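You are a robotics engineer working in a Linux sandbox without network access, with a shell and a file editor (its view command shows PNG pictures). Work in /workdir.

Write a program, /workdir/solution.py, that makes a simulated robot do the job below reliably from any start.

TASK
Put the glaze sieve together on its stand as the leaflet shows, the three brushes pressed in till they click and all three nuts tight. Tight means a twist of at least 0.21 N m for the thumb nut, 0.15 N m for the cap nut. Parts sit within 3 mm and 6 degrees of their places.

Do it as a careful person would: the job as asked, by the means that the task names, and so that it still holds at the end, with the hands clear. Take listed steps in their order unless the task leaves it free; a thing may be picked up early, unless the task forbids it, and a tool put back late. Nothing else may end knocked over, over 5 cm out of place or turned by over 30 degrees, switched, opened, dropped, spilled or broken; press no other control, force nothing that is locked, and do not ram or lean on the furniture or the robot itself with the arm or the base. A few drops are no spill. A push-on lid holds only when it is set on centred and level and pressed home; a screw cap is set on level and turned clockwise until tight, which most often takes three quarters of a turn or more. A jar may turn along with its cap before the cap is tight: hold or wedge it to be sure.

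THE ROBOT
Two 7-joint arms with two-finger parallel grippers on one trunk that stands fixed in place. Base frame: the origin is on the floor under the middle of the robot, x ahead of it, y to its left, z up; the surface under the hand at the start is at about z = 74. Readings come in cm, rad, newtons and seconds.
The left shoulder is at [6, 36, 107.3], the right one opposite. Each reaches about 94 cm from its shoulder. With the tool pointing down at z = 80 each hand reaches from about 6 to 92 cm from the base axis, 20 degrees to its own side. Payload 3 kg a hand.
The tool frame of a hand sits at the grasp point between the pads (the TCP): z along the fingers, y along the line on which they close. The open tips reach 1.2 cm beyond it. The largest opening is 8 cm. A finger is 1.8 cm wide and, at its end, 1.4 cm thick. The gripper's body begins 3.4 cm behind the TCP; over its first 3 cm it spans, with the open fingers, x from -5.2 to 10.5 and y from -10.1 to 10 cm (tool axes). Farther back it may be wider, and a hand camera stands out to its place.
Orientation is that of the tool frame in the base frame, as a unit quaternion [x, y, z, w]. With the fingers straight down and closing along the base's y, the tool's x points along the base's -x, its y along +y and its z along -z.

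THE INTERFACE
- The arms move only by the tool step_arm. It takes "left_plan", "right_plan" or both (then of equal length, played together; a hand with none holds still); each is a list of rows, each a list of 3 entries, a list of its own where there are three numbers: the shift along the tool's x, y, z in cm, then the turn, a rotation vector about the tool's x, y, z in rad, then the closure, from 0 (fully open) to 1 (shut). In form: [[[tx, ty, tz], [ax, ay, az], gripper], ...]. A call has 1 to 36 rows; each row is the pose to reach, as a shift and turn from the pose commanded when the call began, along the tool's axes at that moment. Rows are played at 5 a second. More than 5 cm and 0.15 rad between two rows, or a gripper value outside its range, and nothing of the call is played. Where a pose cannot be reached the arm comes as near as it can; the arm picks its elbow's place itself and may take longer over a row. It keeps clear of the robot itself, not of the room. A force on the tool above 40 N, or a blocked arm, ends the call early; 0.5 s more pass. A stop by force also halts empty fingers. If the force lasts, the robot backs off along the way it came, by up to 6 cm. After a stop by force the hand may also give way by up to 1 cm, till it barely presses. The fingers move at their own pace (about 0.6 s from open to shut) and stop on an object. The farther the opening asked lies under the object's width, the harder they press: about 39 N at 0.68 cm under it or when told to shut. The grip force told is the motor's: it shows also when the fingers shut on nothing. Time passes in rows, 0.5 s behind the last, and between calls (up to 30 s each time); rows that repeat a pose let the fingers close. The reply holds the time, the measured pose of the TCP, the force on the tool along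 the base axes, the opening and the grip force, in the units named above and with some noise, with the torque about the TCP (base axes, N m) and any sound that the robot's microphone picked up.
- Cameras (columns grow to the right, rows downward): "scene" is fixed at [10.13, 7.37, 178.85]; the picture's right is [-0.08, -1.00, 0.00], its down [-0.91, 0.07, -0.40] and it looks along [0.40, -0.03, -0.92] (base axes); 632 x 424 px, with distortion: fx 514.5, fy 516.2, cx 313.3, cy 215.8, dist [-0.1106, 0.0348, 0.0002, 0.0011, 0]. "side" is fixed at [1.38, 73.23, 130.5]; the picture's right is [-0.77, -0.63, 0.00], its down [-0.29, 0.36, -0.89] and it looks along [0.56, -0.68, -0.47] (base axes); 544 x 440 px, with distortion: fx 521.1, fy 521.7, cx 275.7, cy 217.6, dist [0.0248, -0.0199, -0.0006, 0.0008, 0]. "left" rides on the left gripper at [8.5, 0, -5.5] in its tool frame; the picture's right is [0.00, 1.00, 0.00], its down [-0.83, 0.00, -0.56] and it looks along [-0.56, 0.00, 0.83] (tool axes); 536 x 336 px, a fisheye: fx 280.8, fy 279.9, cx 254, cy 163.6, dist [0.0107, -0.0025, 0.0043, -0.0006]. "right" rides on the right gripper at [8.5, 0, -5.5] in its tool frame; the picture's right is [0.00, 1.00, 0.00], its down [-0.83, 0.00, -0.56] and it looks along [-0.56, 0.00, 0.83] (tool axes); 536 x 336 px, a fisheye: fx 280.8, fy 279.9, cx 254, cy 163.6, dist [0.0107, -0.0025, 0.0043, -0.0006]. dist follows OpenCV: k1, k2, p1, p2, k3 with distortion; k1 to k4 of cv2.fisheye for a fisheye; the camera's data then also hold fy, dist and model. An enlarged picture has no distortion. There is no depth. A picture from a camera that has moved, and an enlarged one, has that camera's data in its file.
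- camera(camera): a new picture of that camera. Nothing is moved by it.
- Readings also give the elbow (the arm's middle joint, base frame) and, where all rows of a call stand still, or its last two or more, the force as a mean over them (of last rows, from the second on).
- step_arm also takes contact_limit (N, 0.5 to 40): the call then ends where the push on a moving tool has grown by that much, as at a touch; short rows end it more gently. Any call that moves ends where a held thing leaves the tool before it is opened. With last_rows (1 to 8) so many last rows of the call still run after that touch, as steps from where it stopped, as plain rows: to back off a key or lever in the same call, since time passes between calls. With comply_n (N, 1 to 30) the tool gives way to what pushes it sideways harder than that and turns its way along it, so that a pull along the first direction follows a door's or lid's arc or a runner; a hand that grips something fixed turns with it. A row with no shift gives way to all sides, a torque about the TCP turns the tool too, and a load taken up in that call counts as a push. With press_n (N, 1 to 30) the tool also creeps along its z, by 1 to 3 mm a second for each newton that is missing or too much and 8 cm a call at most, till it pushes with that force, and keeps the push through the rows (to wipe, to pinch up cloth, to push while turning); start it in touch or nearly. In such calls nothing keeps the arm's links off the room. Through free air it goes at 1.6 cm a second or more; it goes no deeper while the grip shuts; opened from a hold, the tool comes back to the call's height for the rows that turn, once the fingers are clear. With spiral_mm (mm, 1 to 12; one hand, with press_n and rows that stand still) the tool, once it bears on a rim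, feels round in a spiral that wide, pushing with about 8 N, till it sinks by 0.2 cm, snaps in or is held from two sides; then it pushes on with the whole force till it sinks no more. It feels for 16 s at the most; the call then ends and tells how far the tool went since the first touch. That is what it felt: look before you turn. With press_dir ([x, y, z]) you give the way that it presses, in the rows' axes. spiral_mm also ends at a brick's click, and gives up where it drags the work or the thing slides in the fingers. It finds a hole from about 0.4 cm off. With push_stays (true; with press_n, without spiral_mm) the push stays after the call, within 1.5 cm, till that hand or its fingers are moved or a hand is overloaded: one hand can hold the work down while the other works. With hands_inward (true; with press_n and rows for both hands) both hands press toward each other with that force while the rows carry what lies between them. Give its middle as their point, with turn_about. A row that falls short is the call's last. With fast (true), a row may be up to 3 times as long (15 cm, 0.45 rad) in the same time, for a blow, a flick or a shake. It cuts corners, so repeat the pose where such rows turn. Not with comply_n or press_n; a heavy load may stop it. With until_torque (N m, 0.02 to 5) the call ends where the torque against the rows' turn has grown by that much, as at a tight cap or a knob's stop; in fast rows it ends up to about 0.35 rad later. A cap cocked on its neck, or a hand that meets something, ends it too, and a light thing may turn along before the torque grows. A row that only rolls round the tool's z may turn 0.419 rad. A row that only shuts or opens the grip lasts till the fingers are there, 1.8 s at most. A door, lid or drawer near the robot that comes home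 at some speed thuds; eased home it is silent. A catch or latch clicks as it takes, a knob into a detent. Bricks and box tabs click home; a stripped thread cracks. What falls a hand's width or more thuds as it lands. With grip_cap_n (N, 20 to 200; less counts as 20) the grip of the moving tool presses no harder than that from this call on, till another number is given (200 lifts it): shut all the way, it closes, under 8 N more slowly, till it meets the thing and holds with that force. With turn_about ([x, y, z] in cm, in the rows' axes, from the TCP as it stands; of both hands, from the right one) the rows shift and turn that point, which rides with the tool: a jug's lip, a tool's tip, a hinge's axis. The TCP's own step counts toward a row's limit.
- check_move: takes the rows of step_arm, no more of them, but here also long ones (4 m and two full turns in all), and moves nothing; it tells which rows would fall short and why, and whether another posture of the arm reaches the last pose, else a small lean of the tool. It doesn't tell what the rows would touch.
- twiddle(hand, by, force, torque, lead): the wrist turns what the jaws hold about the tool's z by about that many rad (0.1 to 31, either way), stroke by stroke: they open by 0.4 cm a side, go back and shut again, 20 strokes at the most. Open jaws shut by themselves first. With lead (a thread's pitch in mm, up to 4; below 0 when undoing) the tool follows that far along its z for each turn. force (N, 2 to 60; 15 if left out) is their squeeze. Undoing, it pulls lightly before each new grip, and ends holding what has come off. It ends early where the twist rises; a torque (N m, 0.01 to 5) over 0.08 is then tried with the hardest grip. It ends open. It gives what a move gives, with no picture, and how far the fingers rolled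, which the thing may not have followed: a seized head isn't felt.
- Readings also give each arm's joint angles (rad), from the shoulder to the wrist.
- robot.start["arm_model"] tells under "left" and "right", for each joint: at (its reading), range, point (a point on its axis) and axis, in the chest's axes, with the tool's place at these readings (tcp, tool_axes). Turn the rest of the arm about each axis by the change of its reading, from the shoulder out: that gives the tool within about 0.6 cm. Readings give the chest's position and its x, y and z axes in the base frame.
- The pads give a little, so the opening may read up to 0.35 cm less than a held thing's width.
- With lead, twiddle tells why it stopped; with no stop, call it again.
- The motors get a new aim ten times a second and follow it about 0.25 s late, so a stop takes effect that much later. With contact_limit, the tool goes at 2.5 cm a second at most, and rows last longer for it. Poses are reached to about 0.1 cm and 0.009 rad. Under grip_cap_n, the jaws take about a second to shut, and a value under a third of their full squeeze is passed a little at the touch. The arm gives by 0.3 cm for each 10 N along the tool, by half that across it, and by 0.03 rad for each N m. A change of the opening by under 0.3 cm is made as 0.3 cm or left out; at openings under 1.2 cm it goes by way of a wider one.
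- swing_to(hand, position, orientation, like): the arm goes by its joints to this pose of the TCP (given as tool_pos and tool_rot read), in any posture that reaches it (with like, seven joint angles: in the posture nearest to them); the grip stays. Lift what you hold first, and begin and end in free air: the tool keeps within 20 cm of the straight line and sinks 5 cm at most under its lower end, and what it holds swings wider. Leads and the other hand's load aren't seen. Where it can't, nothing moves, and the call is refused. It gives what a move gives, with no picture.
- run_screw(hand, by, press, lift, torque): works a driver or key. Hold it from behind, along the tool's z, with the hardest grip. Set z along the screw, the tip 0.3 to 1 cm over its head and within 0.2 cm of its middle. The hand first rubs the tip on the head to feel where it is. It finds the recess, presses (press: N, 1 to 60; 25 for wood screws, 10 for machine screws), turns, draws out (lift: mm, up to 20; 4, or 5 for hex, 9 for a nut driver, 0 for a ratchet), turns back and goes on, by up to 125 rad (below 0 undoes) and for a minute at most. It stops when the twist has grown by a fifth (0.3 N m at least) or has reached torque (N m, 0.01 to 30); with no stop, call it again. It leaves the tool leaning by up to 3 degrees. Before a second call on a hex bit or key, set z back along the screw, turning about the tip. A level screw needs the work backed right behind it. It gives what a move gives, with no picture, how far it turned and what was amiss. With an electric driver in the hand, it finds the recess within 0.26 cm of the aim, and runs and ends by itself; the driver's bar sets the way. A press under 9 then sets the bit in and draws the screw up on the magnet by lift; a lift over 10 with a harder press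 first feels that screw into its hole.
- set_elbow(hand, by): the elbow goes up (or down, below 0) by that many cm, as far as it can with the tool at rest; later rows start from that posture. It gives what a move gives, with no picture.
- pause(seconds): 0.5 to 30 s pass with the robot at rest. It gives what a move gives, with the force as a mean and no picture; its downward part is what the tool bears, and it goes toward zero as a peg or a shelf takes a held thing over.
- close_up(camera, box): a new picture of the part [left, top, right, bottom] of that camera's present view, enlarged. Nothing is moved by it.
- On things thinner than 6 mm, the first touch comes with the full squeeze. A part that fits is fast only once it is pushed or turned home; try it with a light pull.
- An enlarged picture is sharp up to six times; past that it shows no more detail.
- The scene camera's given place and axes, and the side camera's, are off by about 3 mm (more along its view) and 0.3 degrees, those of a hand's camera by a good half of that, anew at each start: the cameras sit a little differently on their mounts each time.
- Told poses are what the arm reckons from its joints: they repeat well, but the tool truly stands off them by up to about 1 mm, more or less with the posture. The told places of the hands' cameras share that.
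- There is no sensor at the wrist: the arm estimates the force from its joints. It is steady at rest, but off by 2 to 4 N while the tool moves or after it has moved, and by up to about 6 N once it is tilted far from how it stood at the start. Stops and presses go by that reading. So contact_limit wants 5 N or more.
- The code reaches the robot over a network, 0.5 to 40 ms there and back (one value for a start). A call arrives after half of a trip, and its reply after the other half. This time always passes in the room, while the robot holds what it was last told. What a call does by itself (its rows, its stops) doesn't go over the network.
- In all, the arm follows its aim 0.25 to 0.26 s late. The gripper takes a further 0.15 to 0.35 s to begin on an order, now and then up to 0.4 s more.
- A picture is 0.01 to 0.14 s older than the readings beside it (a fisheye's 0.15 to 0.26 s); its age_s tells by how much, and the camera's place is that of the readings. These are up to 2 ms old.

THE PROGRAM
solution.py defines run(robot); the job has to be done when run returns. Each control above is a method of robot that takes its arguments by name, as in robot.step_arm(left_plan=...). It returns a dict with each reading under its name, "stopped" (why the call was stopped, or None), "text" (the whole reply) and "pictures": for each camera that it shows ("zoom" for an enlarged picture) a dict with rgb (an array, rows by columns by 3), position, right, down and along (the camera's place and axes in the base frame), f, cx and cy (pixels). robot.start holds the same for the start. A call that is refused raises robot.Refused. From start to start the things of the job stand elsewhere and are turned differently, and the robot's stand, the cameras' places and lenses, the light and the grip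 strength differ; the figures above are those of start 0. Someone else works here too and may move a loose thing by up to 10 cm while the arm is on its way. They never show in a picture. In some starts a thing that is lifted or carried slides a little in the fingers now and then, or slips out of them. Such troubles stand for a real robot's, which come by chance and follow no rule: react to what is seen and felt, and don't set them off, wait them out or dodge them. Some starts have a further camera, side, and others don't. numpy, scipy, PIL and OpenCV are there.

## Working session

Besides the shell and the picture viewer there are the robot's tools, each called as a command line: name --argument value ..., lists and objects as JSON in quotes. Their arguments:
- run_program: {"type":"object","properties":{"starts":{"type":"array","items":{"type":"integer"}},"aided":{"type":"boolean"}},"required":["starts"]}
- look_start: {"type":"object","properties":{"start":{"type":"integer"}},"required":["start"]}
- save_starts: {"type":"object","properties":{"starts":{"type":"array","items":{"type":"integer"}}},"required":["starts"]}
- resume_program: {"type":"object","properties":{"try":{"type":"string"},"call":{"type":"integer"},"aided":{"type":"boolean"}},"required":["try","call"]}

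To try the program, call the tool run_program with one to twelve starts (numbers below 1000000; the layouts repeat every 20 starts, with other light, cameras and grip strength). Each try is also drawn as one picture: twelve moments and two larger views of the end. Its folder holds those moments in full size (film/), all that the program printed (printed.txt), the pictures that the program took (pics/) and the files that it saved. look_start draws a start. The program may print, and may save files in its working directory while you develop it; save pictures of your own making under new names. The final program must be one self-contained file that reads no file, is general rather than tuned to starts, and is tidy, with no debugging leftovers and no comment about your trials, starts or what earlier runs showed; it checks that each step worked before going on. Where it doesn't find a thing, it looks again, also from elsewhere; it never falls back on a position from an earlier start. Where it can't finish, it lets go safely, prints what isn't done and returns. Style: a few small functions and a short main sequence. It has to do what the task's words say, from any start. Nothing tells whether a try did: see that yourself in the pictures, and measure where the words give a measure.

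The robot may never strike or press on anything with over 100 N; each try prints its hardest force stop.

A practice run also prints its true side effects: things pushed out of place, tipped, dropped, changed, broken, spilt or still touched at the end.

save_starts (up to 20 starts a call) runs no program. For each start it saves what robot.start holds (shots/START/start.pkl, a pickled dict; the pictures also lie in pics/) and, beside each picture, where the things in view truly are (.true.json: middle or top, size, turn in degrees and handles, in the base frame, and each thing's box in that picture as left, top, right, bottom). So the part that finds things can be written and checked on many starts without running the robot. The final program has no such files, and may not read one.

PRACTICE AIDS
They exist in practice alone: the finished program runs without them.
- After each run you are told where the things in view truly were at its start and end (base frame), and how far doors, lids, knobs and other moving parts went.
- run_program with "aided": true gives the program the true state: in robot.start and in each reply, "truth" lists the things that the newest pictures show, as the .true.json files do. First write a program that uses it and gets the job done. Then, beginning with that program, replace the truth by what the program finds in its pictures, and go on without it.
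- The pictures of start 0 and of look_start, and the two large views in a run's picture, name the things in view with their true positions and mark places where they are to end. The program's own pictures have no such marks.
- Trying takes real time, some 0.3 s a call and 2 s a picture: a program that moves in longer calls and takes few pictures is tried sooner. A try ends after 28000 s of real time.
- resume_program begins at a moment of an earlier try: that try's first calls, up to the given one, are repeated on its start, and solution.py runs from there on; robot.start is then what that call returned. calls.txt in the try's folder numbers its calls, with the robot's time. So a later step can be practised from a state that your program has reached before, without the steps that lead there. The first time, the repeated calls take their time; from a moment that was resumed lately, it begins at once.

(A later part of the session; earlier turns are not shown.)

```bash
cd /workdir && cat src/a_geo.py src/b_vision.py
```

```text
"""Assembles the glaze sieve on its stand, in the order of the leaflet.

Lengths are in cm and angles in degrees; a pose is a 4x4 matrix. Every thing is described by one
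solid model, which serves to find it in pictures, to tell what hides what, and to keep the hands clear.
"""
import re
from collections import Counter
from contextlib import suppress
from dataclasses import dataclass, replace
from functools import lru_cache, partial
from itertools import combinations, islice, permutations, product
from operator import attrgetter, itemgetter

import cv2
import numpy as np
from numpy.linalg import inv, norm
from scipy.spatial import ConvexHull
from scipy.spatial.transform import Rotation

TABLE = 74.0
first, by_cost = itemgetter(0), attrgetter("cost")


class Trouble(Exception):
    """A step did not work."""


# ---------------------------------------------------------------- poses

def pose(at=(0, 0, 0), yaw=0.0, tilt=0.0, spin=0.0):
    """A frame at a point, turned about z, then about its own y, then about its own z."""
    frame = np.eye(4)
    frame[:3, :3] = Rotation.from_euler("ZYZ", [yaw, tilt, spin], degrees=True).as_matrix()
    frame[:3, 3] = at
    return frame


def moved(frame, points):
    return np.asarray(points, float) @ frame[:3, :3].T + frame[:3, 3]


def raised(frame, height):
    return pose((0, 0, height)) @ frame


def on_table(point):
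    return np.array([point[0], point[1], TABLE])


def gap(a, b):
    return norm(a[:3, 3] - b[:3, 3])


def unit(v):
    return v / (norm(v, axis=-1, keepdims=True) + 1e-12)


def heading(yaw):
    return np.array([np.cos(np.radians(yaw)), np.sin(np.radians(yaw)), 0.0])


def bearing(v):
    return np.degrees(np.arctan2(v[1], v[0]))


def yaw_of(frame):
    return bearing(frame[:3, 1]) - 90


def tilt_of(frame):
    return np.degrees(np.arccos(np.clip(frame[2, 2], -1, 1)))


def wrap(angle, period=360):
    return (angle + period / 2) % period - period / 2


# ---------------------------------------------------------------- solids

class Round:
    """An upright cylinder or cone (r may be a pair: below, above). A cut is open above, and below at the foot."""

    def __init__(self, z0, z1, r, colour=None, at=(0, 0), cut=False):
        self.z, self.r = np.array([z0, z1], float), np.broadcast_to(r, 2).astype(float)
        self.at, self.colour, self.cut = np.array([*at, 0.0]), colour, cut
        self.bottom, self.top = (z0 or -3, z1 + 3) if cut else (z0, z1)

    def distance(self, p):
        radius = np.interp(p[..., 2], self.z, self.r)
        side = np.hypot(p[..., 0] - self.at[0], p[..., 1] - self.at[1]) - radius
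        ends = np.maximum(self.bottom - p[..., 2], p[..., 2] - self.top)
        return np.where((side > 0) & (ends > 0), np.hypot(side, ends), np.maximum(side, ends))

    def ring(self, z, r, step):
        a = np.linspace(0, 2 * np.pi, int(2 * np.pi * r / step) + 4, endpoint=False)
        out = np.c_[np.cos(a), np.sin(a), 0 * a]
        return self.at + r * out + (0, 0, z), np.cross((0, 0, 1), out)

    def edges(self, step, eye):
        """Points and directions of the two rims and of the two outlines seen from the eye."""
        lines = [self.ring(z, r, step) for z, r in zip(self.z, self.r)]
        away = eye - self.at - (0, 0, self.z[0])
        reach = self.r[0] + np.diff(self.r)[0] / np.diff(self.z)[0] * away[2]
        if abs(reach) < norm(away[:2]) and not self.cut:
            half = np.degrees(np.arccos(reach / norm(away[:2])))
            for out in (heading(bearing(away) - half), heading(bearing(away) + half)):
                lines.append(line(*(self.at + r * out + (0, 0, z) for z, r in zip(self.z, self.r)), step))
        return lines

    def surface(self, step):
        outline = [(0, self.z[0]), *zip(self.r, self.z), (0, self.z[1])]
        rings = [p for a, b in zip(outline, outline[1:])
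                 for p in np.linspace(a, b, int(norm(np.subtract(a, b)) / step) + 2)]
        return np.vstack([self.ring(z, r, step)[0] for r, z in rings])


class Hull:
    """The convex solid round some corners. A cut goes right through along z."""

    def __init__(self, corners, colour=None, cut=False):
        self.hull, self.colour, self.cut = ConvexHull(corners), colour, cut
        planes = np.unique(self.hull.equations.round(6), axis=0)
        self.planes = planes[planes[:, 2] == 0] if cut else planes

    def distance(self, p):
        return (p @ self.planes[:, :3].T + self.planes[:, 3]).max(axis=-1)

    def edges(self, step, eye):
        hull = self.hull
        return [line(*hull.points[np.delete(face, k)], step)
                for i, face in enumerate(hull.simplices) for k, j in enumerate(hull.neighbors[i])
                if i < j and hull.equations[i, :3] @ hull.equations[j, :3] < 0.6]

    def surface(self, step):
        points = []
        for corners in self.hull.points[self.hull.simplices]:
            n = int(norm(corners - np.roll(corners, 1, axis=0), axis=1).max() / step) + 1
            points.append(np.array([(i, j, n - i - j) for i in range(n + 1) for j in range(n + 1 - i)]) @ corners / n)
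        return np.vstack(points)


def line(a, b, step):
    n = int(norm(b - a) / step) + 1
    return a + np.outer((np.arange(n) + 0.5) / n, b - a), np.tile(unit(b - a), (n, 1))


def box(x, y, z, colour=None, cut=False):
    return Hull(list(product(x, y, z)), colour, cut)


def both(a):
    return -a, a


class Shape:
    """Solids that are added or cut away in their order."""

    def __init__(self, *solids):
        self.solids = solids
        self.colour = next((solid.colour for solid in solids if solid.colour), None)
        self.low, self.high = self.surface().min(axis=0), self.surface().max(axis=0)
        self.middle = (self.low + self.high) / 2
        self.radius = norm(self.surface() - self.middle, axis=1).max()

    def __contains__(self, piece):
        return set(piece.solids) <= set(self.solids)

    def distance(self, p):
        d = np.full(p.shape[:-1], 99.0)
        for solid in self.solids:
            d = np.maximum(d, -solid.distance(p)) if solid.cut else np.minimum(d, solid.distance(p))
        return d

    def edges(self, step, eye):
        lines = [edge for solid in self.solids for edge in solid.edges(step, eye)]
        points, directions = (np.vstack(column) for column in zip(*lines))
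        keep = thinned(points, step / 4)
        keep = keep[abs(self.distance(points[keep])) < 0.02]
        return points[keep], directions[keep]

    @lru_cache(maxsize=None)
    def surface(self, step=0.5, colour=None):
        points = np.vstack([s.surface(step) for s in self.solids if colour in (None, s.colour)])
        points = points[abs(self.distance(points)) < 0.02]
        return points[thinned(points, step / 2)]


def thinned(points, step):
    return np.unique(np.round(points / step), axis=0, return_index=True)[1]


# ---------------------------------------------------------------- the things

POST = 9.7
RING_OUT = 3.3
KNOB = 5.2
SQUARE_PLAY = 5.0
RINGS = [RING_OUT * heading(a)[:2] for a in (0, 120, 240)]

STAND = Shape(
    Round(5.6, 7, 7.6, "green"), box(both(2), both(11.1), (5.6, 7), "green"),
    Round(6.4, 7, 6.2, cut=True), Round(0, 6.4, 5.3, cut=True), Round(0, 4.6, (3.2, 6.25)),
    *(solid for side in both(1) for solid in (
        box(both(5.5), (8.6 * side, 12 * side), (0, 0.6), "green"),
        box(both(2), (8.9 * side, 11.1 * side), (0.6, 5.6), "green"),
        Round(7, 13, 0.8, at=(0, POST * side)), Round(13, 15.45, 0.4, at=(0, POST * side)),
        Round(15.45, 15.6, (0.4, 0.3), at=(0, POST * side)))))
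SCREEN = Shape(
    Round(0, 1.3, 6.1), Round(1.3, 1.4, (6.1, 6.0)), Round(0.4, 1.4, 5.3, "yellow", cut=True),
    Round(0.4, 1.8, 1.1), Round(1.8, 3.4, 0.6), Round(3.4, 3.6, (0.6, 0.45)))
SQUARE = Shape(
    box(both(0.49), both(0.49), (7.5, 8.35)),
    Hull([(x, y, z) for half, z in ((0.49, 8.35), (0.34, 8.6)) for x, y in product(both(half), repeat=2)]),
    Round(8.6, 9.58, 0.29), Round(9.58, 9.7, (0.29, 0.2)))
ROTOR = Shape(
    *(Round(0, 0.7, 1.68, "orange", at) for at in RINGS), *(Round(0, 0.7, 1.17, at=at, cut=True) for at in RINGS),
    Round(0, 2.45, 1.2, "orange"), Round(2.45, 2.75, (1.2, 0.85), "orange"), Round(2.75, 7.5, 0.7), *SQUARE.solids)
BRUSH = Shape(
    Round(0, 1.05, (1.0, 1.05)), Round(1.05, 1.95, 1.1), Round(1.95, 3.2, 1.4, "blue"),
    Round(3.2, 3.35, (1.4, 1.25), "blue"))
HOPPER = Shape(
    Round(0, 1.4, 6.6, "white"), Round(1.4, 6, (6.6, 7.8), "white"),
    Round(0, 1.4, 6.2, "white", cut=True), Round(1.4, 6, (6.2, 7.4), "white", cut=True))
BRIDGE = Shape(
    box(both(11.2), both(1.7), (0, 1.2), "white"), Round(0, 1.2, 1.13, cut=True),
    *(Round(0, 1.2, 0.5, at=(x, 0), cut=True) for x in both(POST)))
BUSH = Shape(
    Round(0, 0.17, (0.92, 1.07), "yellow"), Round(0.17, 1.2, 1.07, "yellow"), Round(1.2, 2.2, 1.5, "yellow"),
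    Round(0, 2.2, 0.76, cut=True))
NUT = Shape(Round(0, 0.42, 0.8, "black"), Round(0.42, 1.5, 1.48, "black"), Round(0, 1.5, 0.4, cut=True))
CRANK = Shape(
    Hull([(x, side * y, z) for x, y in ((-1.15, 0.8), (-0.7, 1.15), (5.7, 0.9), (6.25, 0.5))
          for side in both(1) for z in (0, 1.2)], "red"),
    box(both(0.54), both(0.54), (0, 1.2), cut=True), Round(1.2, 4.1, 0.85, at=(KNOB, 0)),
    Round(4.1, 4.6, (0.85, 0.6), at=(KNOB, 0)))
CAP = Shape(Round(0, 0.42, 0.8, "yellow"), Round(0, 0.42, 0.32, cut=True), Round(0.42, 1.7, 1.27, "yellow"))

# What rises over the stand once a part is on.
OUTLINES = {"rotor": Shape(Round(8, 18, 0.8)), "hopper": Shape(Round(7, 13, 7.8)),
            "bridge": Shape(box(both(1.7), both(11.2), (13, 15.8))), "crank": Shape(Round(15.7, 20.3, 6.2))}


def panel(across, up):
    """The wedge under a rectangle of the leaflet's sloping face."""
    face = moved(pose(tilt=-55), list(product(up, across, [0])))
    return Hull(np.r_[face, face * (1, 1, 0)])


LEAFLET = Shape(panel(both(21), (0, 29.7)), panel(both(10.25), (0.7, 26.3)), panel((0, 20.5), (0.7, 26.3)),
                panel(both(20.5), (9.2, 17.8)))


def pads(width):
    return Shape(*(box(both(0.9), (side * width / 2, side * (width / 2 + 0.94)), (-0.47, 1.01)) for side in both(1)))


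@lru_cache(maxsize=None)
def gripper(width):
    """A hand with this opening, in its tool frame."""
    def finger(side):
        def section(z, half, inner, outer):
            return [(x, side * (width / 2 + y), z) for x in both(half) for y in (inner, outer)]
        return (Hull(section(1.15, 0.9, 0, 1.45) + section(-0.8, 0.9, 0, 1.45)),
                Hull(section(-0.8, 0.9, 0.7, 1.45) + section(-2.5, 1.05, 1.7, 2.6)),
                Hull(section(-2.5, 1.05, 1.0, 2.6) + section(-3.4, 1.05, 1.0, 2.6)))

    def profile(outline, half):
        return Hull([(x, y, z) for x, z in outline for y in both(half)])

    return Shape(
        *finger(-1), *finger(1),
        profile([(side * x, z) for x, z in ((2.05, -3.4), (2.6, -8), (3.15, -9.3), (3.15, -11.3)) for side in both(1)], 10.2),
        Round(-26, -11.2, 4.6), box(both(3.3), (0, 9.2), (-15, -11.3)), box((-5.2, -2.8), both(1.25), (-8.2, -4.6)),
        profile([(9.3, -4.8), (10.9, -7), (8.9, -8.4), (7.2, -6.3)], 1.3),
        profile([(2.6, -8.9), (2.9, -9.9), (8.2, -7.9), (7.8, -6.8)], 0.5))


HAND_CAMERA = (8.5, 0, -5.5)
WRIST = Shape(Round(-5.8, 9, 5.4), Round(9, 13.3, (5.4, 4.4)), box((0, 20), both(5.4), (-5.8, 12)))


def distance_to(things, points, most=2.0):
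    """How far each point lies from the nearest of the things, given as (shape, pose)."""
    flat = points.reshape(-1, 3)
    nearest = np.full(len(flat), most)
    for shape, frame in things:
        local = moved(inv(frame), flat)
        near = (abs(local - shape.middle) < shape.high - shape.middle + most).all(axis=1)
        if near.any():
            nearest[near] = np.minimum(nearest[near], shape.distance(local[near]))
    return nearest.reshape(points.shape[:-1])


@dataclass(eq=False)
class Grip:
    """A pose of the hand in a part's frame. Only a fitting grip serves to set the part in."""
    hand: np.ndarray
    width: float
    cost: float
    fitting: bool

    @property
    def opening(self):
        return max(self.width + 1.2, 2.2)


LEANS = (-35, -27, -20, -10, 0, 10, 20, 27, 35, 45, 55)


def grips(width, tips, leans=LEANS, x=0.0, yaws=(0,), cost=0.0, fitting=True):
    """Grips that lean about the line of closing, with the finger tips this high over the part's foot."""
    return [Grip(pose((x, 0, tips + heading(abs(lean)) @ (1.15, 0.9, 0)), yaw, 180 + lean),
                 width, cost + abs(lean) / 15, fitting) for lean in leans for yaw in yaws]


def sideways(plain):
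    """The same grips with the hand tipped toward one finger, for tight places."""
    return [Grip(grip.hand @ pose(yaw=90, tilt=roll, spin=-90), grip.width, grip.cost + 4, False)
            for grip in plain for roll in both(8)]


def by_waist(width, height, x=0.0, yaws=(0,)):
    """Grips for a toppled part that close across its axis."""
    return [Grip(pose((x, 0, height), yaw, tilt) @ pose((0, 0, -0.3)), width, 2, False)
            for yaw in yaws for tilt in range(-125, 126, 10)]


def by_ends(length, x=0.0, yaws=(0,)):
    """Grips for a toppled part that close along its axis."""
    return [Grip(pose((x, 0, length / 2), yaw, 90, spin) @ pose((0, 0, -0.3)), length, 5, False)
            for yaw in yaws for spin in both(90)]


def small_grips(width, tips, waist, length):
    plain = grips(width, tips) + by_ends(length)
    return plain + sideways(plain) + by_waist(width, waist)


@dataclass(eq=False)
class Kind:
    name: str
    shape: Shape
    period: int     # it looks the same when turned by so much; 0 if it is round
    seat: float     # the height of its foot over the table once it is set in
    rise: float     # how far above that it begins to go in
    grips: list
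    toppled: tuple  # the other ways in which it can lie, as (tilt, spin)
    slack: float = 0.22  # how much higher it may stand when it is let go
    slide: float = 1.6   # how far it can slide down in the fingers and still be held

    def alike(self, frame):
        return [frame @ pose(yaw=spin) for spin in range(0, 360, self.period or 10)]

    def lying(self, yaw, tilt=0, spin=0):
        """Its pose when it rests on z = 0 with its middle over the origin."""
        turn = pose(yaw=yaw, tilt=tilt, spin=spin)
        x, y, _ = moved(turn, self.shape.middle)
        return pose((-x, -y, -moved(turn, self.shape.surface())[:, 2].min())) @ turn

    def turns(self, tilt=0, spin=0):
        period = 360 if tilt % 180 else self.period
        return [self.lying(yaw, tilt, spin) for yaw in np.arange(0, period or 1, 35 / self.shape.radius)]


ROUND = range(0, 360, 10)
ON_SIDE_OR_HEAD = ((90, 0), (180, 0))
KINDS = {kind.name: kind for kind in (
    Kind("screen", SCREEN, 0, 6.4, 0.6, grips(1.15, 2.05, (-20, -10, 0, 10, 20, 30)), ()),
    Kind("rotor", ROTOR, 120, 8.2, 1.8,
         grips(1.35, 5.7, LEANS[:-2], yaws=ROUND[:12]) + by_waist(1.35, 5.4, yaws=[60]), ((108.6, 60),), slide=4),
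    Kind("brush", BRUSH, 0, 6.95, 1.95, small_grips(2.7, 2.2, 2.6, 3.3), ((78, 0), *ON_SIDE_OR_HEAD), slack=0.55),
    Kind("hopper", HOPPER, 0, 7.0, 0.8, grips(0.4, 4.5, (-45, 45, 55), 7.5, both(90)), ()),
    Kind("bridge", BRIDGE, 180, 13.0, 2.6, grips(3.4, 0.2, [35], 1) + grips(3.4, 0.2, [-24], -1.6, cost=2), ()),
    Kind("bush", BUSH, 0, 13.0, 4.9, small_grips(2.95, 1.35, 1.7, 2.2), ((68, 0), *ON_SIDE_OR_HEAD), slack=0.95),
    Kind("thumb nut", NUT, 0, 15.0, 0.6, small_grips(2.9, 0.3, 0.9, 1.45), ON_SIDE_OR_HEAD),
    Kind("crank", CRANK, 360, 15.7, 2.2,
         grips(2.15, 0.2, (-20, -10, 0, 10), 0.6) + grips(1.7, 2.5, x=KNOB, yaws=ROUND, fitting=False)
         + by_waist(1.7, 3.2, KNOB, both(90)) + by_ends(1.2, 1.8, ROUND), ((90, 90), (90, -90))),
    Kind("cap nut", CAP, 0, 17.4, 0.5, small_grips(2.5, 0.4, 1.0, 1.8), ON_SIDE_OR_HEAD))}


# ---------------------------------------------------------------- seeing

CELL = 0.2
SURE = 0.55
HUES = {"red": (358, 10, 0.2), "orange": (20, 10, 0.25), "yellow": (44, 14, 0.2), "green": (183, 25, 0.06),
        "blue": (220, 15, 0.2)}


class Picture:
    """A camera picture that can be read at points of the room."""

    def __init__(self, data, correction=pose(), tint=1):
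        self.data, self.eye = data, moved(correction, data["position"])
        self.axes = np.array([data["right"], data["down"], data["along"]]) @ correction[:3, :3].T
        self.rgb = np.float32(data["rgb"] / tint)
        self.size = np.array(self.rgb.shape[1::-1])

    def project(self, points):
        data, seen = self.data, (points - self.eye) @ self.axes.T
        flat = seen[..., :2] / np.maximum(seen[..., 2:], 0.05)
        if "dist" in data:
            r, k = norm(flat, axis=-1, keepdims=True) + 1e-9, data["dist"]
            t = np.arctan(r) if data.get("model") == "fisheye" else np.minimum(r, 1.5)
            flat = flat / r * t * (1 + k[0] * t ** 2 + k[1] * t ** 4)
        return flat * (data["f"], data.get("fy", data["f"])) + (data["cx"], data["cy"])

    def grain(self, point):
        """The size of a pixel at that point."""
        return max((point - self.eye) @ self.axes[2], 1) / self.data["f"]

    def colours(self, grid, blur):
        smooth = cv2.GaussianBlur(self.rgb, (0, 0), blur)
        return cv2.remap(smooth, np.float32(self.project(grid)), None, cv2.INTER_LINEAR, borderMode=cv2.BORDER_REPLICATE)

    def box(self, point, radius):
        """The part of the picture that shows a ball round that point."""
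        middle, half = self.project(point), radius / norm(point - self.eye) * self.data["f"]
        corners = np.clip([middle - half, middle + half], 0, self.size)
        if np.ptp(corners, axis=0).min() < 10:
            raise Trouble("it is out of sight")
        return corners.ravel().tolist()

    def frames(self, points):
        return (abs(self.project(points) - self.size / 2) < self.size / 2 - 3).all(axis=-1)

    def unhidden(self, points, things, depth=20):
        steps = np.r_[0.1, np.arange(0.25, depth, max(0.3, depth / 70))]
        steps = np.minimum(steps, norm(self.eye - points, axis=1, keepdims=True) - 2)
        rays = points[:, None] + steps[..., None] * unit(self.eye - points)[:, None]
        return distance_to(things, rays, 0.1).min(axis=1, initial=1) > -0.02


def colour_cast(data):
    """How a camera tints the grey table."""
    picture, spots = Picture(data), np.array(list(product(range(36, 80, 2), range(-46, 47, 2), [TABLE])))
    grey = np.median(picture.colours(spots[None, picture.frames(spots)], 1)[0], axis=0)
    return grey / grey.mean()


def likeness(rgb, colour):
    """How much each pixel is of that colour, from 0 to 1."""
    hue, saturation, value = cv2.split(cv2.cvtColor(rgb, cv2.COLOR_RGB2HSV))
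    if colour in HUES:
        middle, width, least = HUES[colour]
        return np.exp(-(wrap(hue - middle) / width) ** 4) * np.clip(saturation / least - 1, 0, 1)
    around = cv2.morphologyEx(value, cv2.MORPH_CLOSE if colour == "black" else cv2.MORPH_OPEN, np.ones((25, 25)))
    return np.clip(abs(np.log((value + 1) / (around + 1))) * 6 - 0.6, 0, 1) * (saturation * value < 0.25 * value + 5)


def edge_field(rgb):
    """Edges as complex numbers: twice the angle of their normal, with a length of up to 1."""
    light = np.log(rgb + 25)
    light -= 0.8 * cv2.GaussianBlur(light, (0, 0), 2)
    slope = (cv2.Sobel(light, -1, 1, 0) + 1j * cv2.Sobel(light, -1, 0, 1)) / 8
    return (slope ** 2).sum(axis=2) / ((abs(slope) ** 2).sum(axis=2) + 0.05 ** 2)


def match_map(picture, shape, turns, centre, half):
    """For the places round a centre: how well the shape matches there, and in which of its turns."""
    level = centre[2] + moved(turns[0], shape.middle)[2]
    depth = picture.eye[2] - level

    def flattened(points):
        on_level = picture.eye + (points - picture.eye) * depth / (picture.eye[2] - points[:, 2:])
        return (on_level - centre)[:, :2] / CELL

    def cues(frame):
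        def shown(points):
            return picture.unhidden(moved(frame, points), [(shape, frame)], 2 * shape.radius)
        points, directions = shape.edges(0.25 * shape.radius ** 0.6, moved(inv(frame), picture.eye))
        keep = shown(points)
        at, ahead = (flattened(moved(frame, p[keep])) for p in (points, points + directions / 100))
        yield "edge", at, -(unit(ahead - at) @ (1, -1j)) ** 2 / len(at)
        if shape.colour:
            points = shape.surface(0.6 * shape.radius ** 0.5, shape.colour)
            at = flattened(moved(frame, points[shown(points)]))
            yield "colour", at, np.full(len(at), 1 / max(len(at), 1))

    templates = [list(cues(pose(centre) @ turn)) for turn in turns]
    margin = int(max(abs(at).max(initial=0) for template in templates for _, at, _ in template)) + 2
    span = np.arange(-half - margin, half + margin + 1) * CELL
    grid = np.dstack([*np.meshgrid(span + centre[0], span + centre[1]), np.full((len(span),) * 2, level)])
    rgb = picture.colours(grid, np.clip(0.6 * CELL / picture.grain(centre), 0.4, 8))
    maps = {"edge": edge_field(rgb), "colour": likeness(rgb, shape.colour)}

    def response(cue, at, weights):
        column, row = np.rint(at).astype(int).T + margin
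        windows = np.lib.stride_tricks.sliding_window_view(maps[cue], (2 * half + 1,) * 2)
        found = np.tensordot(weights.astype(maps[cue].dtype), windows[row, column], 1).real
        return found if cue == "edge" else np.interp(found, (0, 0.6), (0.7 if shape.colour == "white" else 0.1, 1))

    scores = np.array([np.prod([response(*cue) for cue in template], axis=0) for template in templates])
    return scores.max(axis=0), scores.argmax(axis=0)


def scan(picture, shape, turns, centre, reach):
    """The likeliest poses of a shape that stands within reach of a centre, the best first."""
    tiles = int(np.ceil(reach / (norm(picture.eye - centre) * min(0.2, 0.5 / shape.middle[2]))))
    half, found = int(reach / tiles / CELL) + 1, []
    for x, y in product(np.arange(1 - tiles, tiles, 2) * reach / tiles, repeat=2):
        tile = centre + np.array((x, y, 0))
        if tiles == 1 or picture.frames(tile + half * CELL * np.array(list(product((-1, 0, 1), (-1, 0, 1), [0])))).any():
            score, turn = match_map(picture, shape, turns, tile, half)
            for row, column in np.argwhere((score > 0.08) & (score == cv2.dilate(score, np.ones((7, 7))))):
                place = tile + CELL * np.array((column - half, row - half, 0))
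                found.append((score[row, column], pose(place) @ turns[turn[row, column]]))
    return sorted(found, key=first, reverse=True)


def candidates(picture, shape, turns, centre, reach, others):
    """The results of a scan that are neither inside other things nor mostly hidden by them."""
    for match, frame in scan(picture, shape, turns, centre, reach):
        if distance_to(others, moved(frame, shape.middle)) > 0.85:
            if picture.unhidden(moved(frame, shape.surface(shape.radius / 2)), others, 35).mean() > 0.35:
                yield match, frame


def edge_marks(picture, shape, frame, others, reach):
    """The shape's visible edge points, the direction across each, and the picture's edges along that."""
    grain = max(picture.grain(moved(frame, shape.middle)), 0.012)
    points, along = shape.edges(0.1 * shape.radius ** 0.5, moved(inv(frame), picture.eye))
    points, along = moved(frame, points), along @ frame[:3, :3].T
    across = np.cross(along, unit(points - picture.eye))
    keep = picture.frames(points) & (norm(across, axis=1) > 0.3)
    keep[keep] = picture.unhidden(points[keep], [(shape, frame), *others])
    if keep.sum() < 12:
        raise Trouble("it is out of sight")
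    points, along, across = points[keep], along[keep], unit(across[keep])
    offsets = np.arange(-reach - 4 * grain, reach + 4 * grain, grain / 2)
    grid = points[:, None] + offsets[:, None] * across[:, None]
    light = np.log(25 + sum(picture.colours(grid + k * grain * along[:, None], 0.8) for k in (-2, 0, 2)) / 3)
    slope = norm(np.gradient(light, axis=1), axis=2)
    peaks = slope * (slope == cv2.dilate(slope, np.ones((1, 7))))
    best = np.argsort(-peaks, axis=1)[:, :6]
    strength = np.take_along_axis(peaks, best, axis=1) ** 2
    return points, across, offsets[best], strength / (strength + 0.015 ** 2), max(1.3 * grain, 0.03)


def fit(picture, shape, frame, spread, others=(), pivot=None):
    """Lays the shape's edges on the picture's. Gives the pose and the share of the edges that were found.

    The spread tells how far off the pose may be: along and about the pivot's x, y and z.
    """
    pivot = pose(frame[:3, 3]) if pivot is None else pivot
    sigma = np.r_[spread[:3], np.radians(spread[3:])]
    reach = 2 * (sigma[:3].max() + sigma[3:].max() * shape.radius) + 0.1

    def changed(change):
        step = pose(change[:3] * sigma[:3])
        step[:3, :3] = Rotation.from_rotvec(change[3:] * sigma[3:]).as_matrix()
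        return pivot @ step @ inv(pivot) @ frame

    change, trials = np.zeros(6), np.r_[np.zeros((1, 6)), np.random.default_rng(0).normal(size=(40, 6))]
    for scale in (1, 0.2):
        points, across, offsets, strength, blur = edge_marks(picture, shape, changed(change), others, reach * scale + 0.05)
        lever = np.c_[across @ pivot[:3, :3], np.cross(points - pivot[:3, 3], across) @ pivot[:3, :3]] * sigma
        offsets = offsets + (lever @ change)[:, None]
        guesses, trust = change + trials * scale, 40 / blur ** 2 / len(points)
        for width in np.r_[np.geomspace(max(reach * scale / 5, blur), blur, 7), blur, blur]:
            miss = offsets - (guesses @ lever.T)[..., None]
            match = strength * np.exp(-0.5 * (miss / width) ** 2)
            miss, match = np.take_along_axis(miss, match.argmax(axis=2)[..., None], 2), match.max(axis=2)
            weighted = trust * match[:, None] * lever.T
            guesses = guesses + np.linalg.solve(weighted @ lever + np.eye(6), weighted @ miss - guesses[..., None])[..., 0]
        winner = np.argmax(match.mean(axis=1) - (guesses ** 2).sum(axis=1) / 120)
        change = guesses[winner]
    return changed(change), match[winner].mean()


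def best_fit(picture, shape, frames, spread, others=()):
    return max((fit(picture, shape, frame, spread, others) for frame in frames), key=itemgetter(1))


def fit_leaning(picture, shape, frame, others):
    """Fits a part that has come to rest with one side on another thing."""
    for _ in range(3):
        frame, share = fit(picture, shape, frame, (0.3, 0.3, 0, 12, 12, 5), others)
        ray = picture.eye - frame[:3, 3]
        frame = pose(ray / ray[2] * (TABLE - moved(frame, shape.surface())[:, 2].min())) @ frame
    return frame, share


def readings_of(picture, kind, rest, centre, reach, others):
    """The ways to read a picture as a part that rests so: how sure each is, and its pose."""
    on_side = rest[0] % 180
    spread = (0.15, 0.15, 0, 0, 0, 15 / kind.shape.radius if kind.period or on_side else 0)
    for turns in np.array_split(kind.turns(*rest), 6 if on_side else 1):
        for match, frame in islice(candidates(picture, kind.shape, turns, centre, reach, others), 1 if on_side else 2):
            with suppress(Trouble):
                if match > 0.18 or not on_side:
                    frame, share = fit(picture, kind.shape, frame, spread, others)
                    yield max((match + 2 * share) / 3, share - 0.07) - 0.03 * any(rest), frame


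def ground(point, things):
    """The spot under a point where a part comes to rest: on the table, or on the bridge if that lies there."""
    bridge = [(shape, frame) for shape, frame in things if shape is BRIDGE]
    return on_table(point) + (0, 0, BRIDGE.high[2] * (distance_to(bridge, on_table(point)) < 0.1))


def recognise(picture, kind, guess, reach, others, fallen=True):
    """How surely a part of this kind lies within reach of a guessed pose, from 0 to 1, and its pose."""
    def merit(reading):
        """A nut on its head shows all the edges of an upright one, and a few faint ones more."""
        sure, frame = reading
        return sure + (tilt_of(frame) > 135) * (0.15 if tilt_of(guess) > 135 else 0.07)

    centre, best = ground(moved(guess, kind.shape.middle), others), (0, guess)
    for rest in ((0, 0), *kind.toppled * fallen):
        if best[0] < 0.72 or rest[0] == 180:
            best = max([best, *readings_of(picture, kind, rest, centre, reach, others)], key=merit)
    if fallen and kind.shape.radius > 4 and 0.3 < best[0] < SURE:
        for start in (guess, best[1]):
            with suppress(Trouble):
                frame, share = fit_leaning(picture, kind.shape, start, others)
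                if tilt_of(frame) > 5 and share > 0.62:
                    return SURE + 0.01, frame
    return best
```

```bash
cd /workdir && cat src/c_arm.py; sed -n 1,300p src/d_job.py
```

```text
# ---------------------------------------------------------------- the arms

class Skyline:
    """The height of the things over each spot: a hand that stays above it can come and go straight up."""
    CELL, SIZE = 0.2, 1200
    MARGINS = {1.6: 0, 0.8: 1, 0.4: 3}

    def __init__(self, things):
        top = np.full((self.SIZE, self.SIZE), TABLE, np.float32)
        for shape, frame in things:
            points = moved(frame, shape.surface())
            np.maximum.at(top, self.index(points), points[:, 2])
        self.tops = {margin: cv2.dilate(top, cv2.getStructuringElement(
            cv2.MORPH_ELLIPSE, (2 * round(margin / self.CELL) + 1,) * 2)) for margin in self.MARGINS}

    def index(self, points):
        return tuple(np.clip(np.rint(points[:, :2] / self.CELL + self.SIZE / 2), 0, self.SIZE - 1).astype(int).T)

    def room(self, points, margin=1.6):
        """How far the points could sink, with a margin to all sides."""
        return (points[:, 2] - self.tops[margin][self.index(points)]).min()

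    def tightness(self, points):
        return next((cost for margin, cost in self.MARGINS.items() if self.room(points, margin) > 0.08), np.inf)


class Arm:
    def __init__(self, robot, side, readings, sounds):
        self.robot, self.side, self.readings, self.sounds = robot, side, readings, sounds
        self.sign = 1 if side == "left" else -1
        self.shoulder = np.array([6, 36 * self.sign, 107.3])
        self.home = pose((35, 55 * self.sign, 110), 0, 180)
        self.lens, self.lens_frame = robot.camera(camera=side)["pictures"][side], self.frame
        self.correction, self.tint = pose(), colour_cast(self.lens)
        self.closure = float(np.clip(1 - self.width / 8, 0, 1))
        self.load = self.held = self.taken_at = self.least_width = None
        self.sag = 0  # how much lower the load may hang than is known

    @property
    def frame(self):
        frame = pose(self.readings[self.side + "_tool_pos"])
        frame[:3, :3] = Rotation.from_quat(self.readings[self.side + "_tool_rot"]).as_matrix()
        return frame

    @property
    def width(self):
        return self.readings[self.side + "_width"]

    @property
    def body(self):
        return gripper(round(self.width, 1)), self.frame

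    def call(self, control, **arguments):
        try:
            reply = getattr(self.robot, control)(**arguments)
        except self.robot.Refused as refusal:
            raise Trouble(f"the {self.side} arm refused a move ({refusal})") from refusal
        self.readings.update(reply)
        self.sounds += [line for line in reply["text"].splitlines() if line.startswith("heard")]
        return reply

    def twist(self, place, yaw):
        """How far the wrist is turned from the middle of its range."""
        return wrap(yaw - bearing(place - self.shoulder) + 45 * self.sign)

    def upright(self, place, twist=0):
        """The pose with the fingers straight down and the wrist turned so far from the middle of its range."""
        return pose(place, twist - self.twist(place, 0), 180)

    def coordinates(self, frame):
        """A hand pose as x, y, z, yaw, roll and lean, with the yaw inside the wrist's range."""
        place = frame[:3, 3]
        yaw, roll, tilt = Rotation.from_matrix(frame[:3, :3]).as_euler("ZXY", degrees=True)
        return np.r_[place, self.twist(place, yaw) - self.twist(place, 0), roll, wrap(tilt - 180)]

    def strain(self, frame):
        """How awkward a hand pose is for this arm."""
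        twist = abs(self.twist(frame[:3, 3], yaw_of(frame)))
        wrist, forearm, _ = self.wrist_joint(frame)
        stretch = norm(wrist - self.shoulder)
        if twist > 152 or stretch > 70:
            return np.inf
        straightness = np.interp(forearm @ frame[:3, 2], (0.9, 1), (0, 3 * (stretch > 50)))
        crossing = max(0, -self.sign * bearing(wrist - self.shoulder) - 45)
        ahead, aside, _ = moved(pose(yaw=-bearing(forearm)), frame[:3, 2] - forearm)
        bent_back = max(0, ahead + 0.15 - 2 * abs(aside))
        return ((twist / 130) ** 2 + max(0, stretch - 53, 34 - stretch) ** 2 / 65 + straightness + (crossing / 8) ** 2
                + 8 * bent_back)

    def wrist_joint(self, frame):
        """For a hand pose: where the wrist is, and the directions of the forearm and of the wrist's axle."""
        way = moved(frame, (0, 0, -20.7)) - self.shoulder
        forearm = pose(yaw=bearing(way), tilt=108 - norm(way[:2]))[:3, 0]
        axle = unit(np.cross(forearm, frame[:3, 2]))
        return self.shoulder + way + 8.8 * np.cross(axle, frame[:3, 2]), forearm, axle

    def wrist(self, frame):
        """Points on the wrist and the forearm for a hand pose; they stand out toward the other arm."""
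        middle, forearm, axle = self.wrist_joint(frame)
        return middle - WRIST.surface(1.5) @ [forearm, np.cross(axle, forearm), axle * self.sign]

    def line(self, start, goal, step=4.0, turn=7.0):
        a, b = self.coordinates(start), self.coordinates(goal)
        count = int(max(norm((b - a)[:3]) / step, abs(b - a)[3:].sum() / turn)) + 1
        way = np.linspace(a, b, count + 1)[1:]
        frames = np.array([pose(place) for place in way[:, :3]])
        frames[:, :3, :3] = Rotation.from_euler("ZXY", way[:, 3:] + (0, 0, 180), degrees=True).as_matrix()
        return list(frames)

    def plan(self, frames):
        rows, last = [], np.zeros(3)
        for step in inv(self.frame) @ np.array(frames):
            turn = Rotation.from_matrix(step[:3, :3]).as_rotvec()
            last = turn + unit(turn) * 2 * np.pi * round((last - turn) @ unit(turn) / (2 * np.pi))
            rows.append([step[:3, 3].tolist(), last.tolist(), self.closure])
        return {self.side + "_plan": rows}

    def reaches(self, *goals):
        frames = [f for a, b in zip((self.frame, *goals), goals) for f in self.line(a, b, 20, 30)]
        with suppress(self.robot.Refused):
            return "fall short" not in self.robot.check_move(**self.plan(frames))["text"]

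    def follow(self, frames, **options):
        """Goes through the poses, also past those that are just out of reach. Tells whether it got to the last one."""
        while frames:
            reply = self.call("step_arm", **self.plan(frames[:36]), **options)
            if self.load and ("left the tool" in reply["text"] or self.width < self.least_width):
                name, self.load = self.load.name, None
                raise Trouble(f"the {name} slipped out of the fingers")
            short = re.search(r"out of reach.*?row (\d+)", reply["text"])
            played = int(short[1]) if short else 36
            if reply["stopped"] or short and gap(self.frame, frames[:played][-1]) > 1.5:
                return False
            frames = frames[played:]
        return True

    def move(self, *goals, step=4.0, **options):
        frames = [f for a, b in zip((self.frame, *goals), goals) for f in self.line(a, b, step)]
        if not self.follow(frames, **options) or gap(self.frame, goals[-1]) > 1.5:
            raise Trouble(f"the {self.side} hand was held up on its way")

    def creep(self, goal):
        self.move(goal, step=0.5, contact_limit=12)

    def settle(self, goal):
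        self.creep(goal)
        for _ in range(5):
            miss = (goal - self.frame)[:3, 3]
            if norm(miss * (1, 1, 0.4)) > 0.05:
                self.follow([pose(0.6 * miss) @ self.frame])

    def lower(self, depth, force):
        """Pushes down, with this force at the most, and lets the push off."""
        goal = raised(self.frame, -depth)
        if self.follow(self.line(self.frame, goal, 0.15), contact_limit=force):
            self.follow([raised(self.frame, self.frame[2, 3] - goal[2, 3])])

    def feel_in(self):
        """Pushes down while it feels round for the way in."""
        self.follow([self.frame] * 10, press_n=9, spiral_mm=3, press_dir=(-self.frame[2, :3]).tolist())

    def travel(self, goal, sky, floor=TABLE):
        """Goes over the skyline to the goal, or to a pose straight above it, and never sinks below the floor.

        A wide load gets room to droop.
        """
        points, clearance = self.body[0].surface(), 3
        if self.load:
            points = np.r_[points, moved(self.held, self.load.shape.surface())]
            clearance = np.interp(self.load.shape.radius, (2, 8), (1.7, 3.4)) + self.sag
        way = [self.frame, *self.line(self.frame, goal, 1.5 if self.load else 2.5)]
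        heights = [f[2, 3] + clearance - sky.room(np.r_[moved(f, points), self.wrist(f)]) for f in way]
        heights[0], heights[-1] = max(heights[0], way[0][2, 3]), max(heights[-1], goal[2, 3])
        heights = [max(heights[max(i - 1, 0):i + 2]) for i in range(len(way))]
        lowest = floor + clearance + goal[2, 3] - moved(goal, points)[:, 2].min()
        heights = np.minimum(np.maximum.accumulate(heights), np.maximum.accumulate(heights[::-1])[::-1].clip(lowest))
        way = [raised(f, height - f[2, 3]) for f, height in zip(way, heights)]
        for stretch, step in ((way[:1], 1.5), (way[1:], 3)):
            self.move(*stretch, step=step)
            self.raise_elbow()

    def raise_elbow(self):
        """Undoes the elbow's drift to the side, which brings the forearm down and the shoulder to its stop."""
        aside = heading(bearing(self.wrist_joint(self.frame)[0] - self.shoulder) + 90)
        if abs((self.readings[self.side + "_elbow"] - self.shoulder) @ aside) > 7:
            self.call("set_elbow", hand=self.side, by=30)

    def swing(self, place):
        """Gets the arm out of a posture from which it can't go straight."""
        self.follow(self.line(self.frame, raised(self.frame, place[2] - self.frame[2, 3]), 2))
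        self.call("swing_to", hand=self.side, position=list(map(float, place)), orientation=[0, 1, 0, 0],
                  like=self.robot.start[self.side + "_joint angles"])

    def open(self, width):
        self.load, self.closure = None, 1 - width / 8
        self.follow([self.frame] * 3)

    def grasp(self, kind, part, width):
        self.closure = 1
        self.follow([self.frame] * 4)
        if abs(self.width - width) > 0.3 + 0.05 * width:
            raise Trouble(f"the fingers missed the {kind.name}")
        self.load, self.held, self.taken_at = kind, inv(self.frame) @ part, self.frame
        self.least_width, self.sag = min(self.width / 2, 0.3), 0

    def view(self, point=None, radius=0):
        """A picture from the hand's camera: all of it, or enlarged round a point."""
        self.call("pause", seconds=0.5)
        if point is None:
            data = self.robot.camera(camera=self.side)["pictures"][self.side]
        else:
            part = Picture(self.lens, self.frame @ inv(self.lens_frame)).box(point, radius)
            data = self.robot.close_up(camera=self.side, box=part)["pictures"]["zoom"]
        return Picture(data, self.frame @ self.correction @ inv(self.frame), self.tint)

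    def calibrate(self):
        """Learns how the camera sits on its mount from where it sees the finger pads."""
        for width in (4.5, 6, 3):
            self.open(width)
            picture = self.view(self.frame[:3, 3], width / 2 + 2.5)
            seen, share = fit(picture, pads(self.width), self.frame, (0.2,) * 3 + (0.15,) * 3, pivot=pose(picture.eye))
            if share > 0.55:
                self.correction = inv(seen) @ self.frame
                return
        raise Trouble(f"the {self.side} camera does not show the fingers")


# ---------------------------------------------------------------- the bench

PARTS = ["screen", "rotor", *["brush"] * 3, "hopper", "bridge", "bush", *["thumb nut"] * 2, "crank", "cap nut"]


@dataclass(eq=False)
class Part:
    kind: Kind
    frame: np.ndarray

    @property
    def middle(self):
        return moved(self.frame, self.kind.shape.middle)

    @property
    def top(self):
        return moved(self.frame, self.kind.shape.surface())[:, 2].max()


class Bench:
    """The two arms and what is known of the things before them."""

    def __init__(self, robot):
        self.robot, self.sounds, readings = robot, [], dict(robot.start)
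        self.arms = [Arm(robot, side, readings, self.sounds) for side in ("left", "right")]
        self.correction = pose()
        self.stand = self.leaflet = self.scene = None
        self.loose, self.mounted, self.spots, self.tried = [], [], [], []

    def things(self, *but):
        fixed = [(shape, frame) for shape, frame in ((STAND, self.stand), (LEAFLET, self.leaflet)) if frame is not None]
        return fixed + [(part.kind.shape, part.frame) for part in self.mounted + self.loose if part not in but]

    def sky(self, *but, more=()):
        margin = [] if self.leaflet is None else [(LEAFLET, self.leaflet @ pose((-0.6, 0, 0.3)))]
        return Skyline([*self.things(*but), *margin, *more])

    def part(self, name):
        return next(part for part in self.mounted if part.kind.name == name)

    def heard(self, *words):
        return any(word in sound for word in words for sound in self.sounds)

    def other(self, arm):
        return self.arms[1 - self.arms.index(arm)]

    def handiest(self, goal_of):
        """The arm for which its goal is the easiest; one that is near it already comes first."""
        return min(self.arms, key=lambda arm: arm.strain(goal_of(arm)) + 2 * (gap(arm.frame, goal_of(arm)) > 15))

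    def park(self, *arms):
        for arm in arms or self.arms:
            try:
                if gap(arm.frame, arm.home) > 3:
                    arm.travel(arm.home, self.sky())
            except Trouble:
                arm.swing(arm.home[:3, 3])

    def bring(self, arm, goal):
        """Takes a hand to a pose. It comes down slowly among the loose parts, for these may have been shifted."""
        self.park(self.other(arm))
        arm.travel(goal, self.sky(), max((part.top for part in self.loose), default=TABLE))
        above = raised(goal, arm.frame[2, 3] - goal[2, 3])
        if gap(above, goal) > 0.5:
            arm.move(above)
        arm.creep(goal)

    def overview(self, point=None, radius=0):
        """A picture from the scene camera: all of it, or enlarged round a point."""
        if point is None:
            data = self.scene = self.robot.camera(camera="scene")["pictures"]["scene"]
        else:
            part = Picture(self.scene, self.correction).box(point, radius)
            data = self.robot.close_up(camera="scene", box=part)["pictures"]["zoom"]
        return Picture(data, self.correction, colour_cast(self.scene))

    def viewpoints(self, centre):
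        """Cameras to search with, one after the other: the scene camera, then the hands' from all round."""
        self.park()
        yield self.overview, centre, 55, []
        for x, y in ((12, 8), (12, -8), (-14, -8), (-14, 8), (-12, 34), (10, 32), (10, -32), (-12, -34)):
            arm, spot = self.arms[y < 0], centre + (x, y, 0)
            hand = pose((-6, 0, 24), 0, 150, 180) if x > 0 else pose((-4, 0, 24), 0, 180)
            with suppress(Trouble):
                self.park(self.other(arm))
                arm.open(8)
                arm.travel(pose(spot, bearing(spot - arm.shoulder)) @ hand, self.sky())
            yield arm.view, spot, 22, [arm.body]

    def find_fixture(self, name, shape, centre, reach):
        turns = [pose(yaw=yaw) for yaw in np.arange(-32, 32, 50 / shape.radius)]
        for view, _, _, hand in self.viewpoints(on_table((58, 0))):
            best = 0, None
            for match, frame in scan(view(), shape, turns, centre, reach)[:3]:
                with suppress(Trouble):
                    close = view(moved(frame, shape.middle), shape.radius + 1)
                    frame, share = fit(close, shape, frame, (0.4, 0.4, 0, 0, 0, 1.5), hand)
                    best = max(best, (match + share, frame), key=first)
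            if best[0] > 0.7:
                return best[1]
        raise Trouble(f"the {name} is nowhere to be seen")

    def measure_stand(self):
        """Takes the stand's place from a hand's camera, and with it the error of the scene camera."""
        arm = self.arms[int(self.stand[1, 3] < 0)]
        for yaw in (0, 40, -40):
            self.bring(arm, self.stand @ pose(yaw=yaw) @ pose((5, 0, 24), 0, 180))
            frame, share = fit(arm.view(moved(self.stand, (0, 0, 8)), 15), STAND, self.stand, (0.6, 0.6, 0, 0, 0, 1), [arm.body])
            if share > 0.5:
                self.correction = pose(frame[:3, 3] - self.stand[:3, 3])
                self.stand, self.leaflet = frame, self.correction @ self.leaflet
                return
        raise Trouble("the stand can't be made out from near by")

    def sightings(self, view, whole, kind, count, centre, reach, things):
        """Looks closely at the likeliest places of a kind of part."""
        tried = []
        others = things + [(BRIDGE, part.frame) for part in self.loose if part.kind.name == "bridge" != kind.name]
        for _, frame in islice(candidates(whole, kind.shape, kind.turns(), centre, reach, things), 40):
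            spot = moved(frame, kind.shape.middle)
            if len(tried) < count + 3 and all(norm(spot - other) > 2.5 for other in tried):
                tried.append(spot)
                with suppress(Trouble):
                    sure, frame = recognise(view(spot, kind.shape.radius + 5), kind, frame, 3, others, bool(self.spots))
                    if sure > SURE:
                        yield sure, Part(kind, frame)

    def survey(self, thorough=False):
        """Finds the parts that are not on the stand yet; when thorough, it compares what all the viewpoints show."""
        wanted = Counter(PARTS) - Counter(part.kind.name for part in self.mounted)
        missing, seen = wanted, []
        for view, centre, reach, hand in self.viewpoints(self.stand[:3, 3]):
            whole, things = view(), self.things(*self.loose) + hand
            for name in wanted if thorough else missing:
                seen += self.sightings(view, whole, KINDS[name], wanted[name], centre, reach, things)
            missing, self.loose = wanted.copy(), []
            for _, part in sorted(seen, key=first, reverse=True):
                if missing[part.kind.name] and distance_to(self.things(), part.middle) > 0.85:
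                    self.loose.append(part)
                    missing -= Counter([part.kind.name])
            if not missing and not thorough:
                return

    def free_spot(self, kind, arms):
        """An open place for a part, between those where the parts lay and near to these arms."""
        others = np.vstack([moved(frame, shape.surface())[:, :2] for shape, frame in self.things()])

        def merit(spot):
            room = norm(others - spot[:2], axis=1).min() - min(kind.shape.high[:2])
            stretch = max(norm((spot - arm.shoulder)[:2]) for arm in arms)
            return np.interp(room, (-10, 2, 11), (-60, 2, 11)) - max(stretch - 66, 0) / 2
        return max(self.spots, key=merit)


def get_ready(bench):
    bench.park()
    bench.stand = bench.find_fixture("stand", STAND, on_table((58, 0)), 28)
    bench.leaflet = bench.find_fixture("leaflet", LEAFLET, bench.stand[:3, 3] + (22, 0, 0), 18)
    for arm in bench.arms:
        arm.calibrate()
    bench.measure_stand()
    bench.survey()
    bench.spots = [on_table((a.middle + b.middle) / 2) for a, b in combinations(bench.loose, 2)]


# ---------------------------------------------------------------- picking up and setting down

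@dataclass(eq=False)
class Plan:
    cost: float
    part: Part
    arm: Arm
    grip: Grip
    pick: np.ndarray
    place: np.ndarray = None


def hand_options(bench, sky, frames, grip):
    """For a part in each of these poses: the arms that can hold it so, with the cost and the hand's pose."""
    body = gripper(grip.opening)
    for ideal in (frame @ grip.hand for frame in frames):
        if abs(ideal[2, 1]) > 0.15 or ideal[2, 2] > -0.5:
            continue
        hand = above_table(ideal, grip)
        if gap(hand, ideal) > 1.1 or sky.room(moved(hand, body.surface(3)), 0.4) < 0:
            continue
        if (tightness := sky.tightness(moved(hand, body.surface(0.7)))) == np.inf or behind_knob(bench, hand):
            continue
        for arm in bench.arms:
            if (strain := arm.strain(hand)) < np.inf and sky.room(wrist := arm.wrist(hand), 0.8) > 0.1:
                yield tightness + strain + np.interp(sky.room(wrist), (0, 1, 4), (5, 1, 0)), arm, hand


def behind_knob(bench, hand):
    """Whether the knob of the mounted crank stands between a hand's camera and its fingers."""
    return any(distance_to([(CRANK, part.frame)], moved(hand, np.linspace(0, HAND_CAMERA, 20))).min() < 1
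               for part in bench.mounted if part.kind.shape is CRANK)


def above_table(hand, grip):
    lowest = moved(hand, gripper(grip.opening).surface(0.7))[:, 2].min()
    return raised(hand, max(0, TABLE + 0.18 - lowest))


def ways_to_take(bench, sky, part, fitting=False):
    """The ways to take hold of a part, the easiest first. One that has failed counts as harder."""
    def on_part(hand):
        pad = moved(inv(part.frame) @ hand, (0, 0, 0.6))
        return (pad > part.kind.shape.low).all() and (pad < part.kind.shape.high).all()

    def repeats(hand):
        return sum(gap(hand, old) < 2 and norm((hand - old)[:3, :3]) < 0.8 for old in bench.tried)

    return sorted((Plan(cost + grip.cost + gap(arm.frame, hand) / 100 + repeats(hand), part, arm, grip, hand)
                   for grip in part.kind.grips if grip.fitting or not fitting
                   for cost, arm, hand in hand_options(bench, sky, part.kind.alike(part.frame), grip)
                   if on_part(hand)), key=by_cost)


def effort_to_take(bench, sky, part):
    return min(map(by_cost, ways_to_take(bench, sky, part)), default=np.inf)


def ways_to_carry(bench, sky, part, targets, fitting=False):
    """The ways to take a part to one of the target poses, the easiest first."""
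    places = lru_cache(None)(lambda grip: sorted(hand_options(bench, sky, targets, grip), key=first))
    plans = (replace(plan, cost=plan.cost + cost, place=hand) for plan in ways_to_take(bench, sky, part, fitting)
             for cost, _, hand in [option for option in places(plan.grip) if option[1] is plan.arm][:2])
    return sorted(islice(plans, 150), key=by_cost)


def in_reach(bench, plans):
    for plan in plans[:40]:
        bench.park(bench.other(plan.arm))
        if plan.arm.reaches(raised(plan.pick, 15), plan.pick, raised(plan.pick, 15), raised(plan.place, 10), plan.place):
            return plan


def plan_to_seat(bench, part, seat):
    return in_reach(bench, ways_to_carry(bench, bench.sky(part), part, part.kind.alike(seat), True))


def plan_to_open_spot(bench, part, seat=None):
    """A plan to stand a part in the open: as nearly upright as can be, and turned so that it can be taken on."""
    kind, sky = part.kind, bench.sky(part)
    rests = [[kind.lying(0)]]
    if tilt_of(part.frame) > 135:
        rests.append([kind.lying(0, 90, spin) for spin in (0, 180)])
    if tilt_of(part.frame) > 45:
        rests.append(kind.alike(pose(-on_table(part.middle)) @ part.frame))
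    takers = (bench.arms, *{(plan.arm,) for plan in ways_to_take(bench, sky, part)})
    for (better, rest), arms in product(zip([[], *rests], rests), takers):
        spot = bench.free_spot(kind, arms)
        turns = [pose(spot, yaw) for yaw in range(0, 360, 20)]
        if better or seat is not None and kind.period:
            onward = [turn @ frame for frame in better for turn in turns] or kind.alike(seat)
            turns = [turn for turn in turns if ways_to_carry(bench, sky, Part(kind, turn @ rest[0]), onward, not better)]
        if plan := in_reach(bench, ways_to_carry(bench, sky, part, [turn @ frame for frame in rest for turn in turns])):
            return plan


def plan_to_make_room(bench, part):
    """A plan to move a neighbour that, alone or with a second one, keeps the hands from a part."""
    effort = effort_to_take(bench, bench.sky(part), part)
    near = sorted((other for other in bench.loose if other is not part),
                  key=lambda other: norm(other.middle - part.middle) - other.kind.shape.radius)[:4]
    for group in (*permutations(near, 1), *permutations(near, 2)):
        if effort_to_take(bench, bench.sky(part, *group), part) < effort - 1:
            if plan := plan_to_open_spot(bench, group[0]):
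                return plan


def look_at(bench, arm, part):
    """Finds a loose part again with the hand's camera. Gives how far it is from where it was thought."""
    kind, others, best = part.kind, [*bench.things(part), arm.body], (0, part.frame, 0)
    for reach in (2, 11):
        if best[0] < SURE + 0.03:
            sure, frame = recognise(arm.view(part.middle, kind.shape.radius + reach), kind, part.frame, reach, others)
            frame = nearest_spin(kind, frame, part.frame)
            shift = norm(moved(frame - part.frame, kind.shape.surface()), axis=1).max()
            best = max(best, (sure + 0.05 * (shift < 0.4), frame, shift), key=first)
    sure, part.frame, shift = best
    if sure < SURE - 0.04:
        raise Trouble(f"the {kind.name} is not where it was")
    return shift


def nearest_spin(kind, frame, like):
    """The pose, among those that are the same for this kind of part, which is turned most like another."""
    turn = (inv(frame) @ like)[:2, :2]
    spin = bearing((turn[0, 0] + turn[1, 1], turn[1, 0] - turn[0, 1]))
    return frame @ pose(yaw=spin - wrap(spin, kind.period) if kind.period else spin)


def viewing_height(bench, plan):
    """How far above its grip the hand is clear of the part, and its camera sees the part over the other things."""
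    part, eye = plan.part, moved(plan.pick, HAND_CAMERA)
    least = max(part.top + 1.5 - moved(plan.pick, gripper(plan.grip.opening).surface())[:, 2].min(), TABLE + 9 - eye[2])
```

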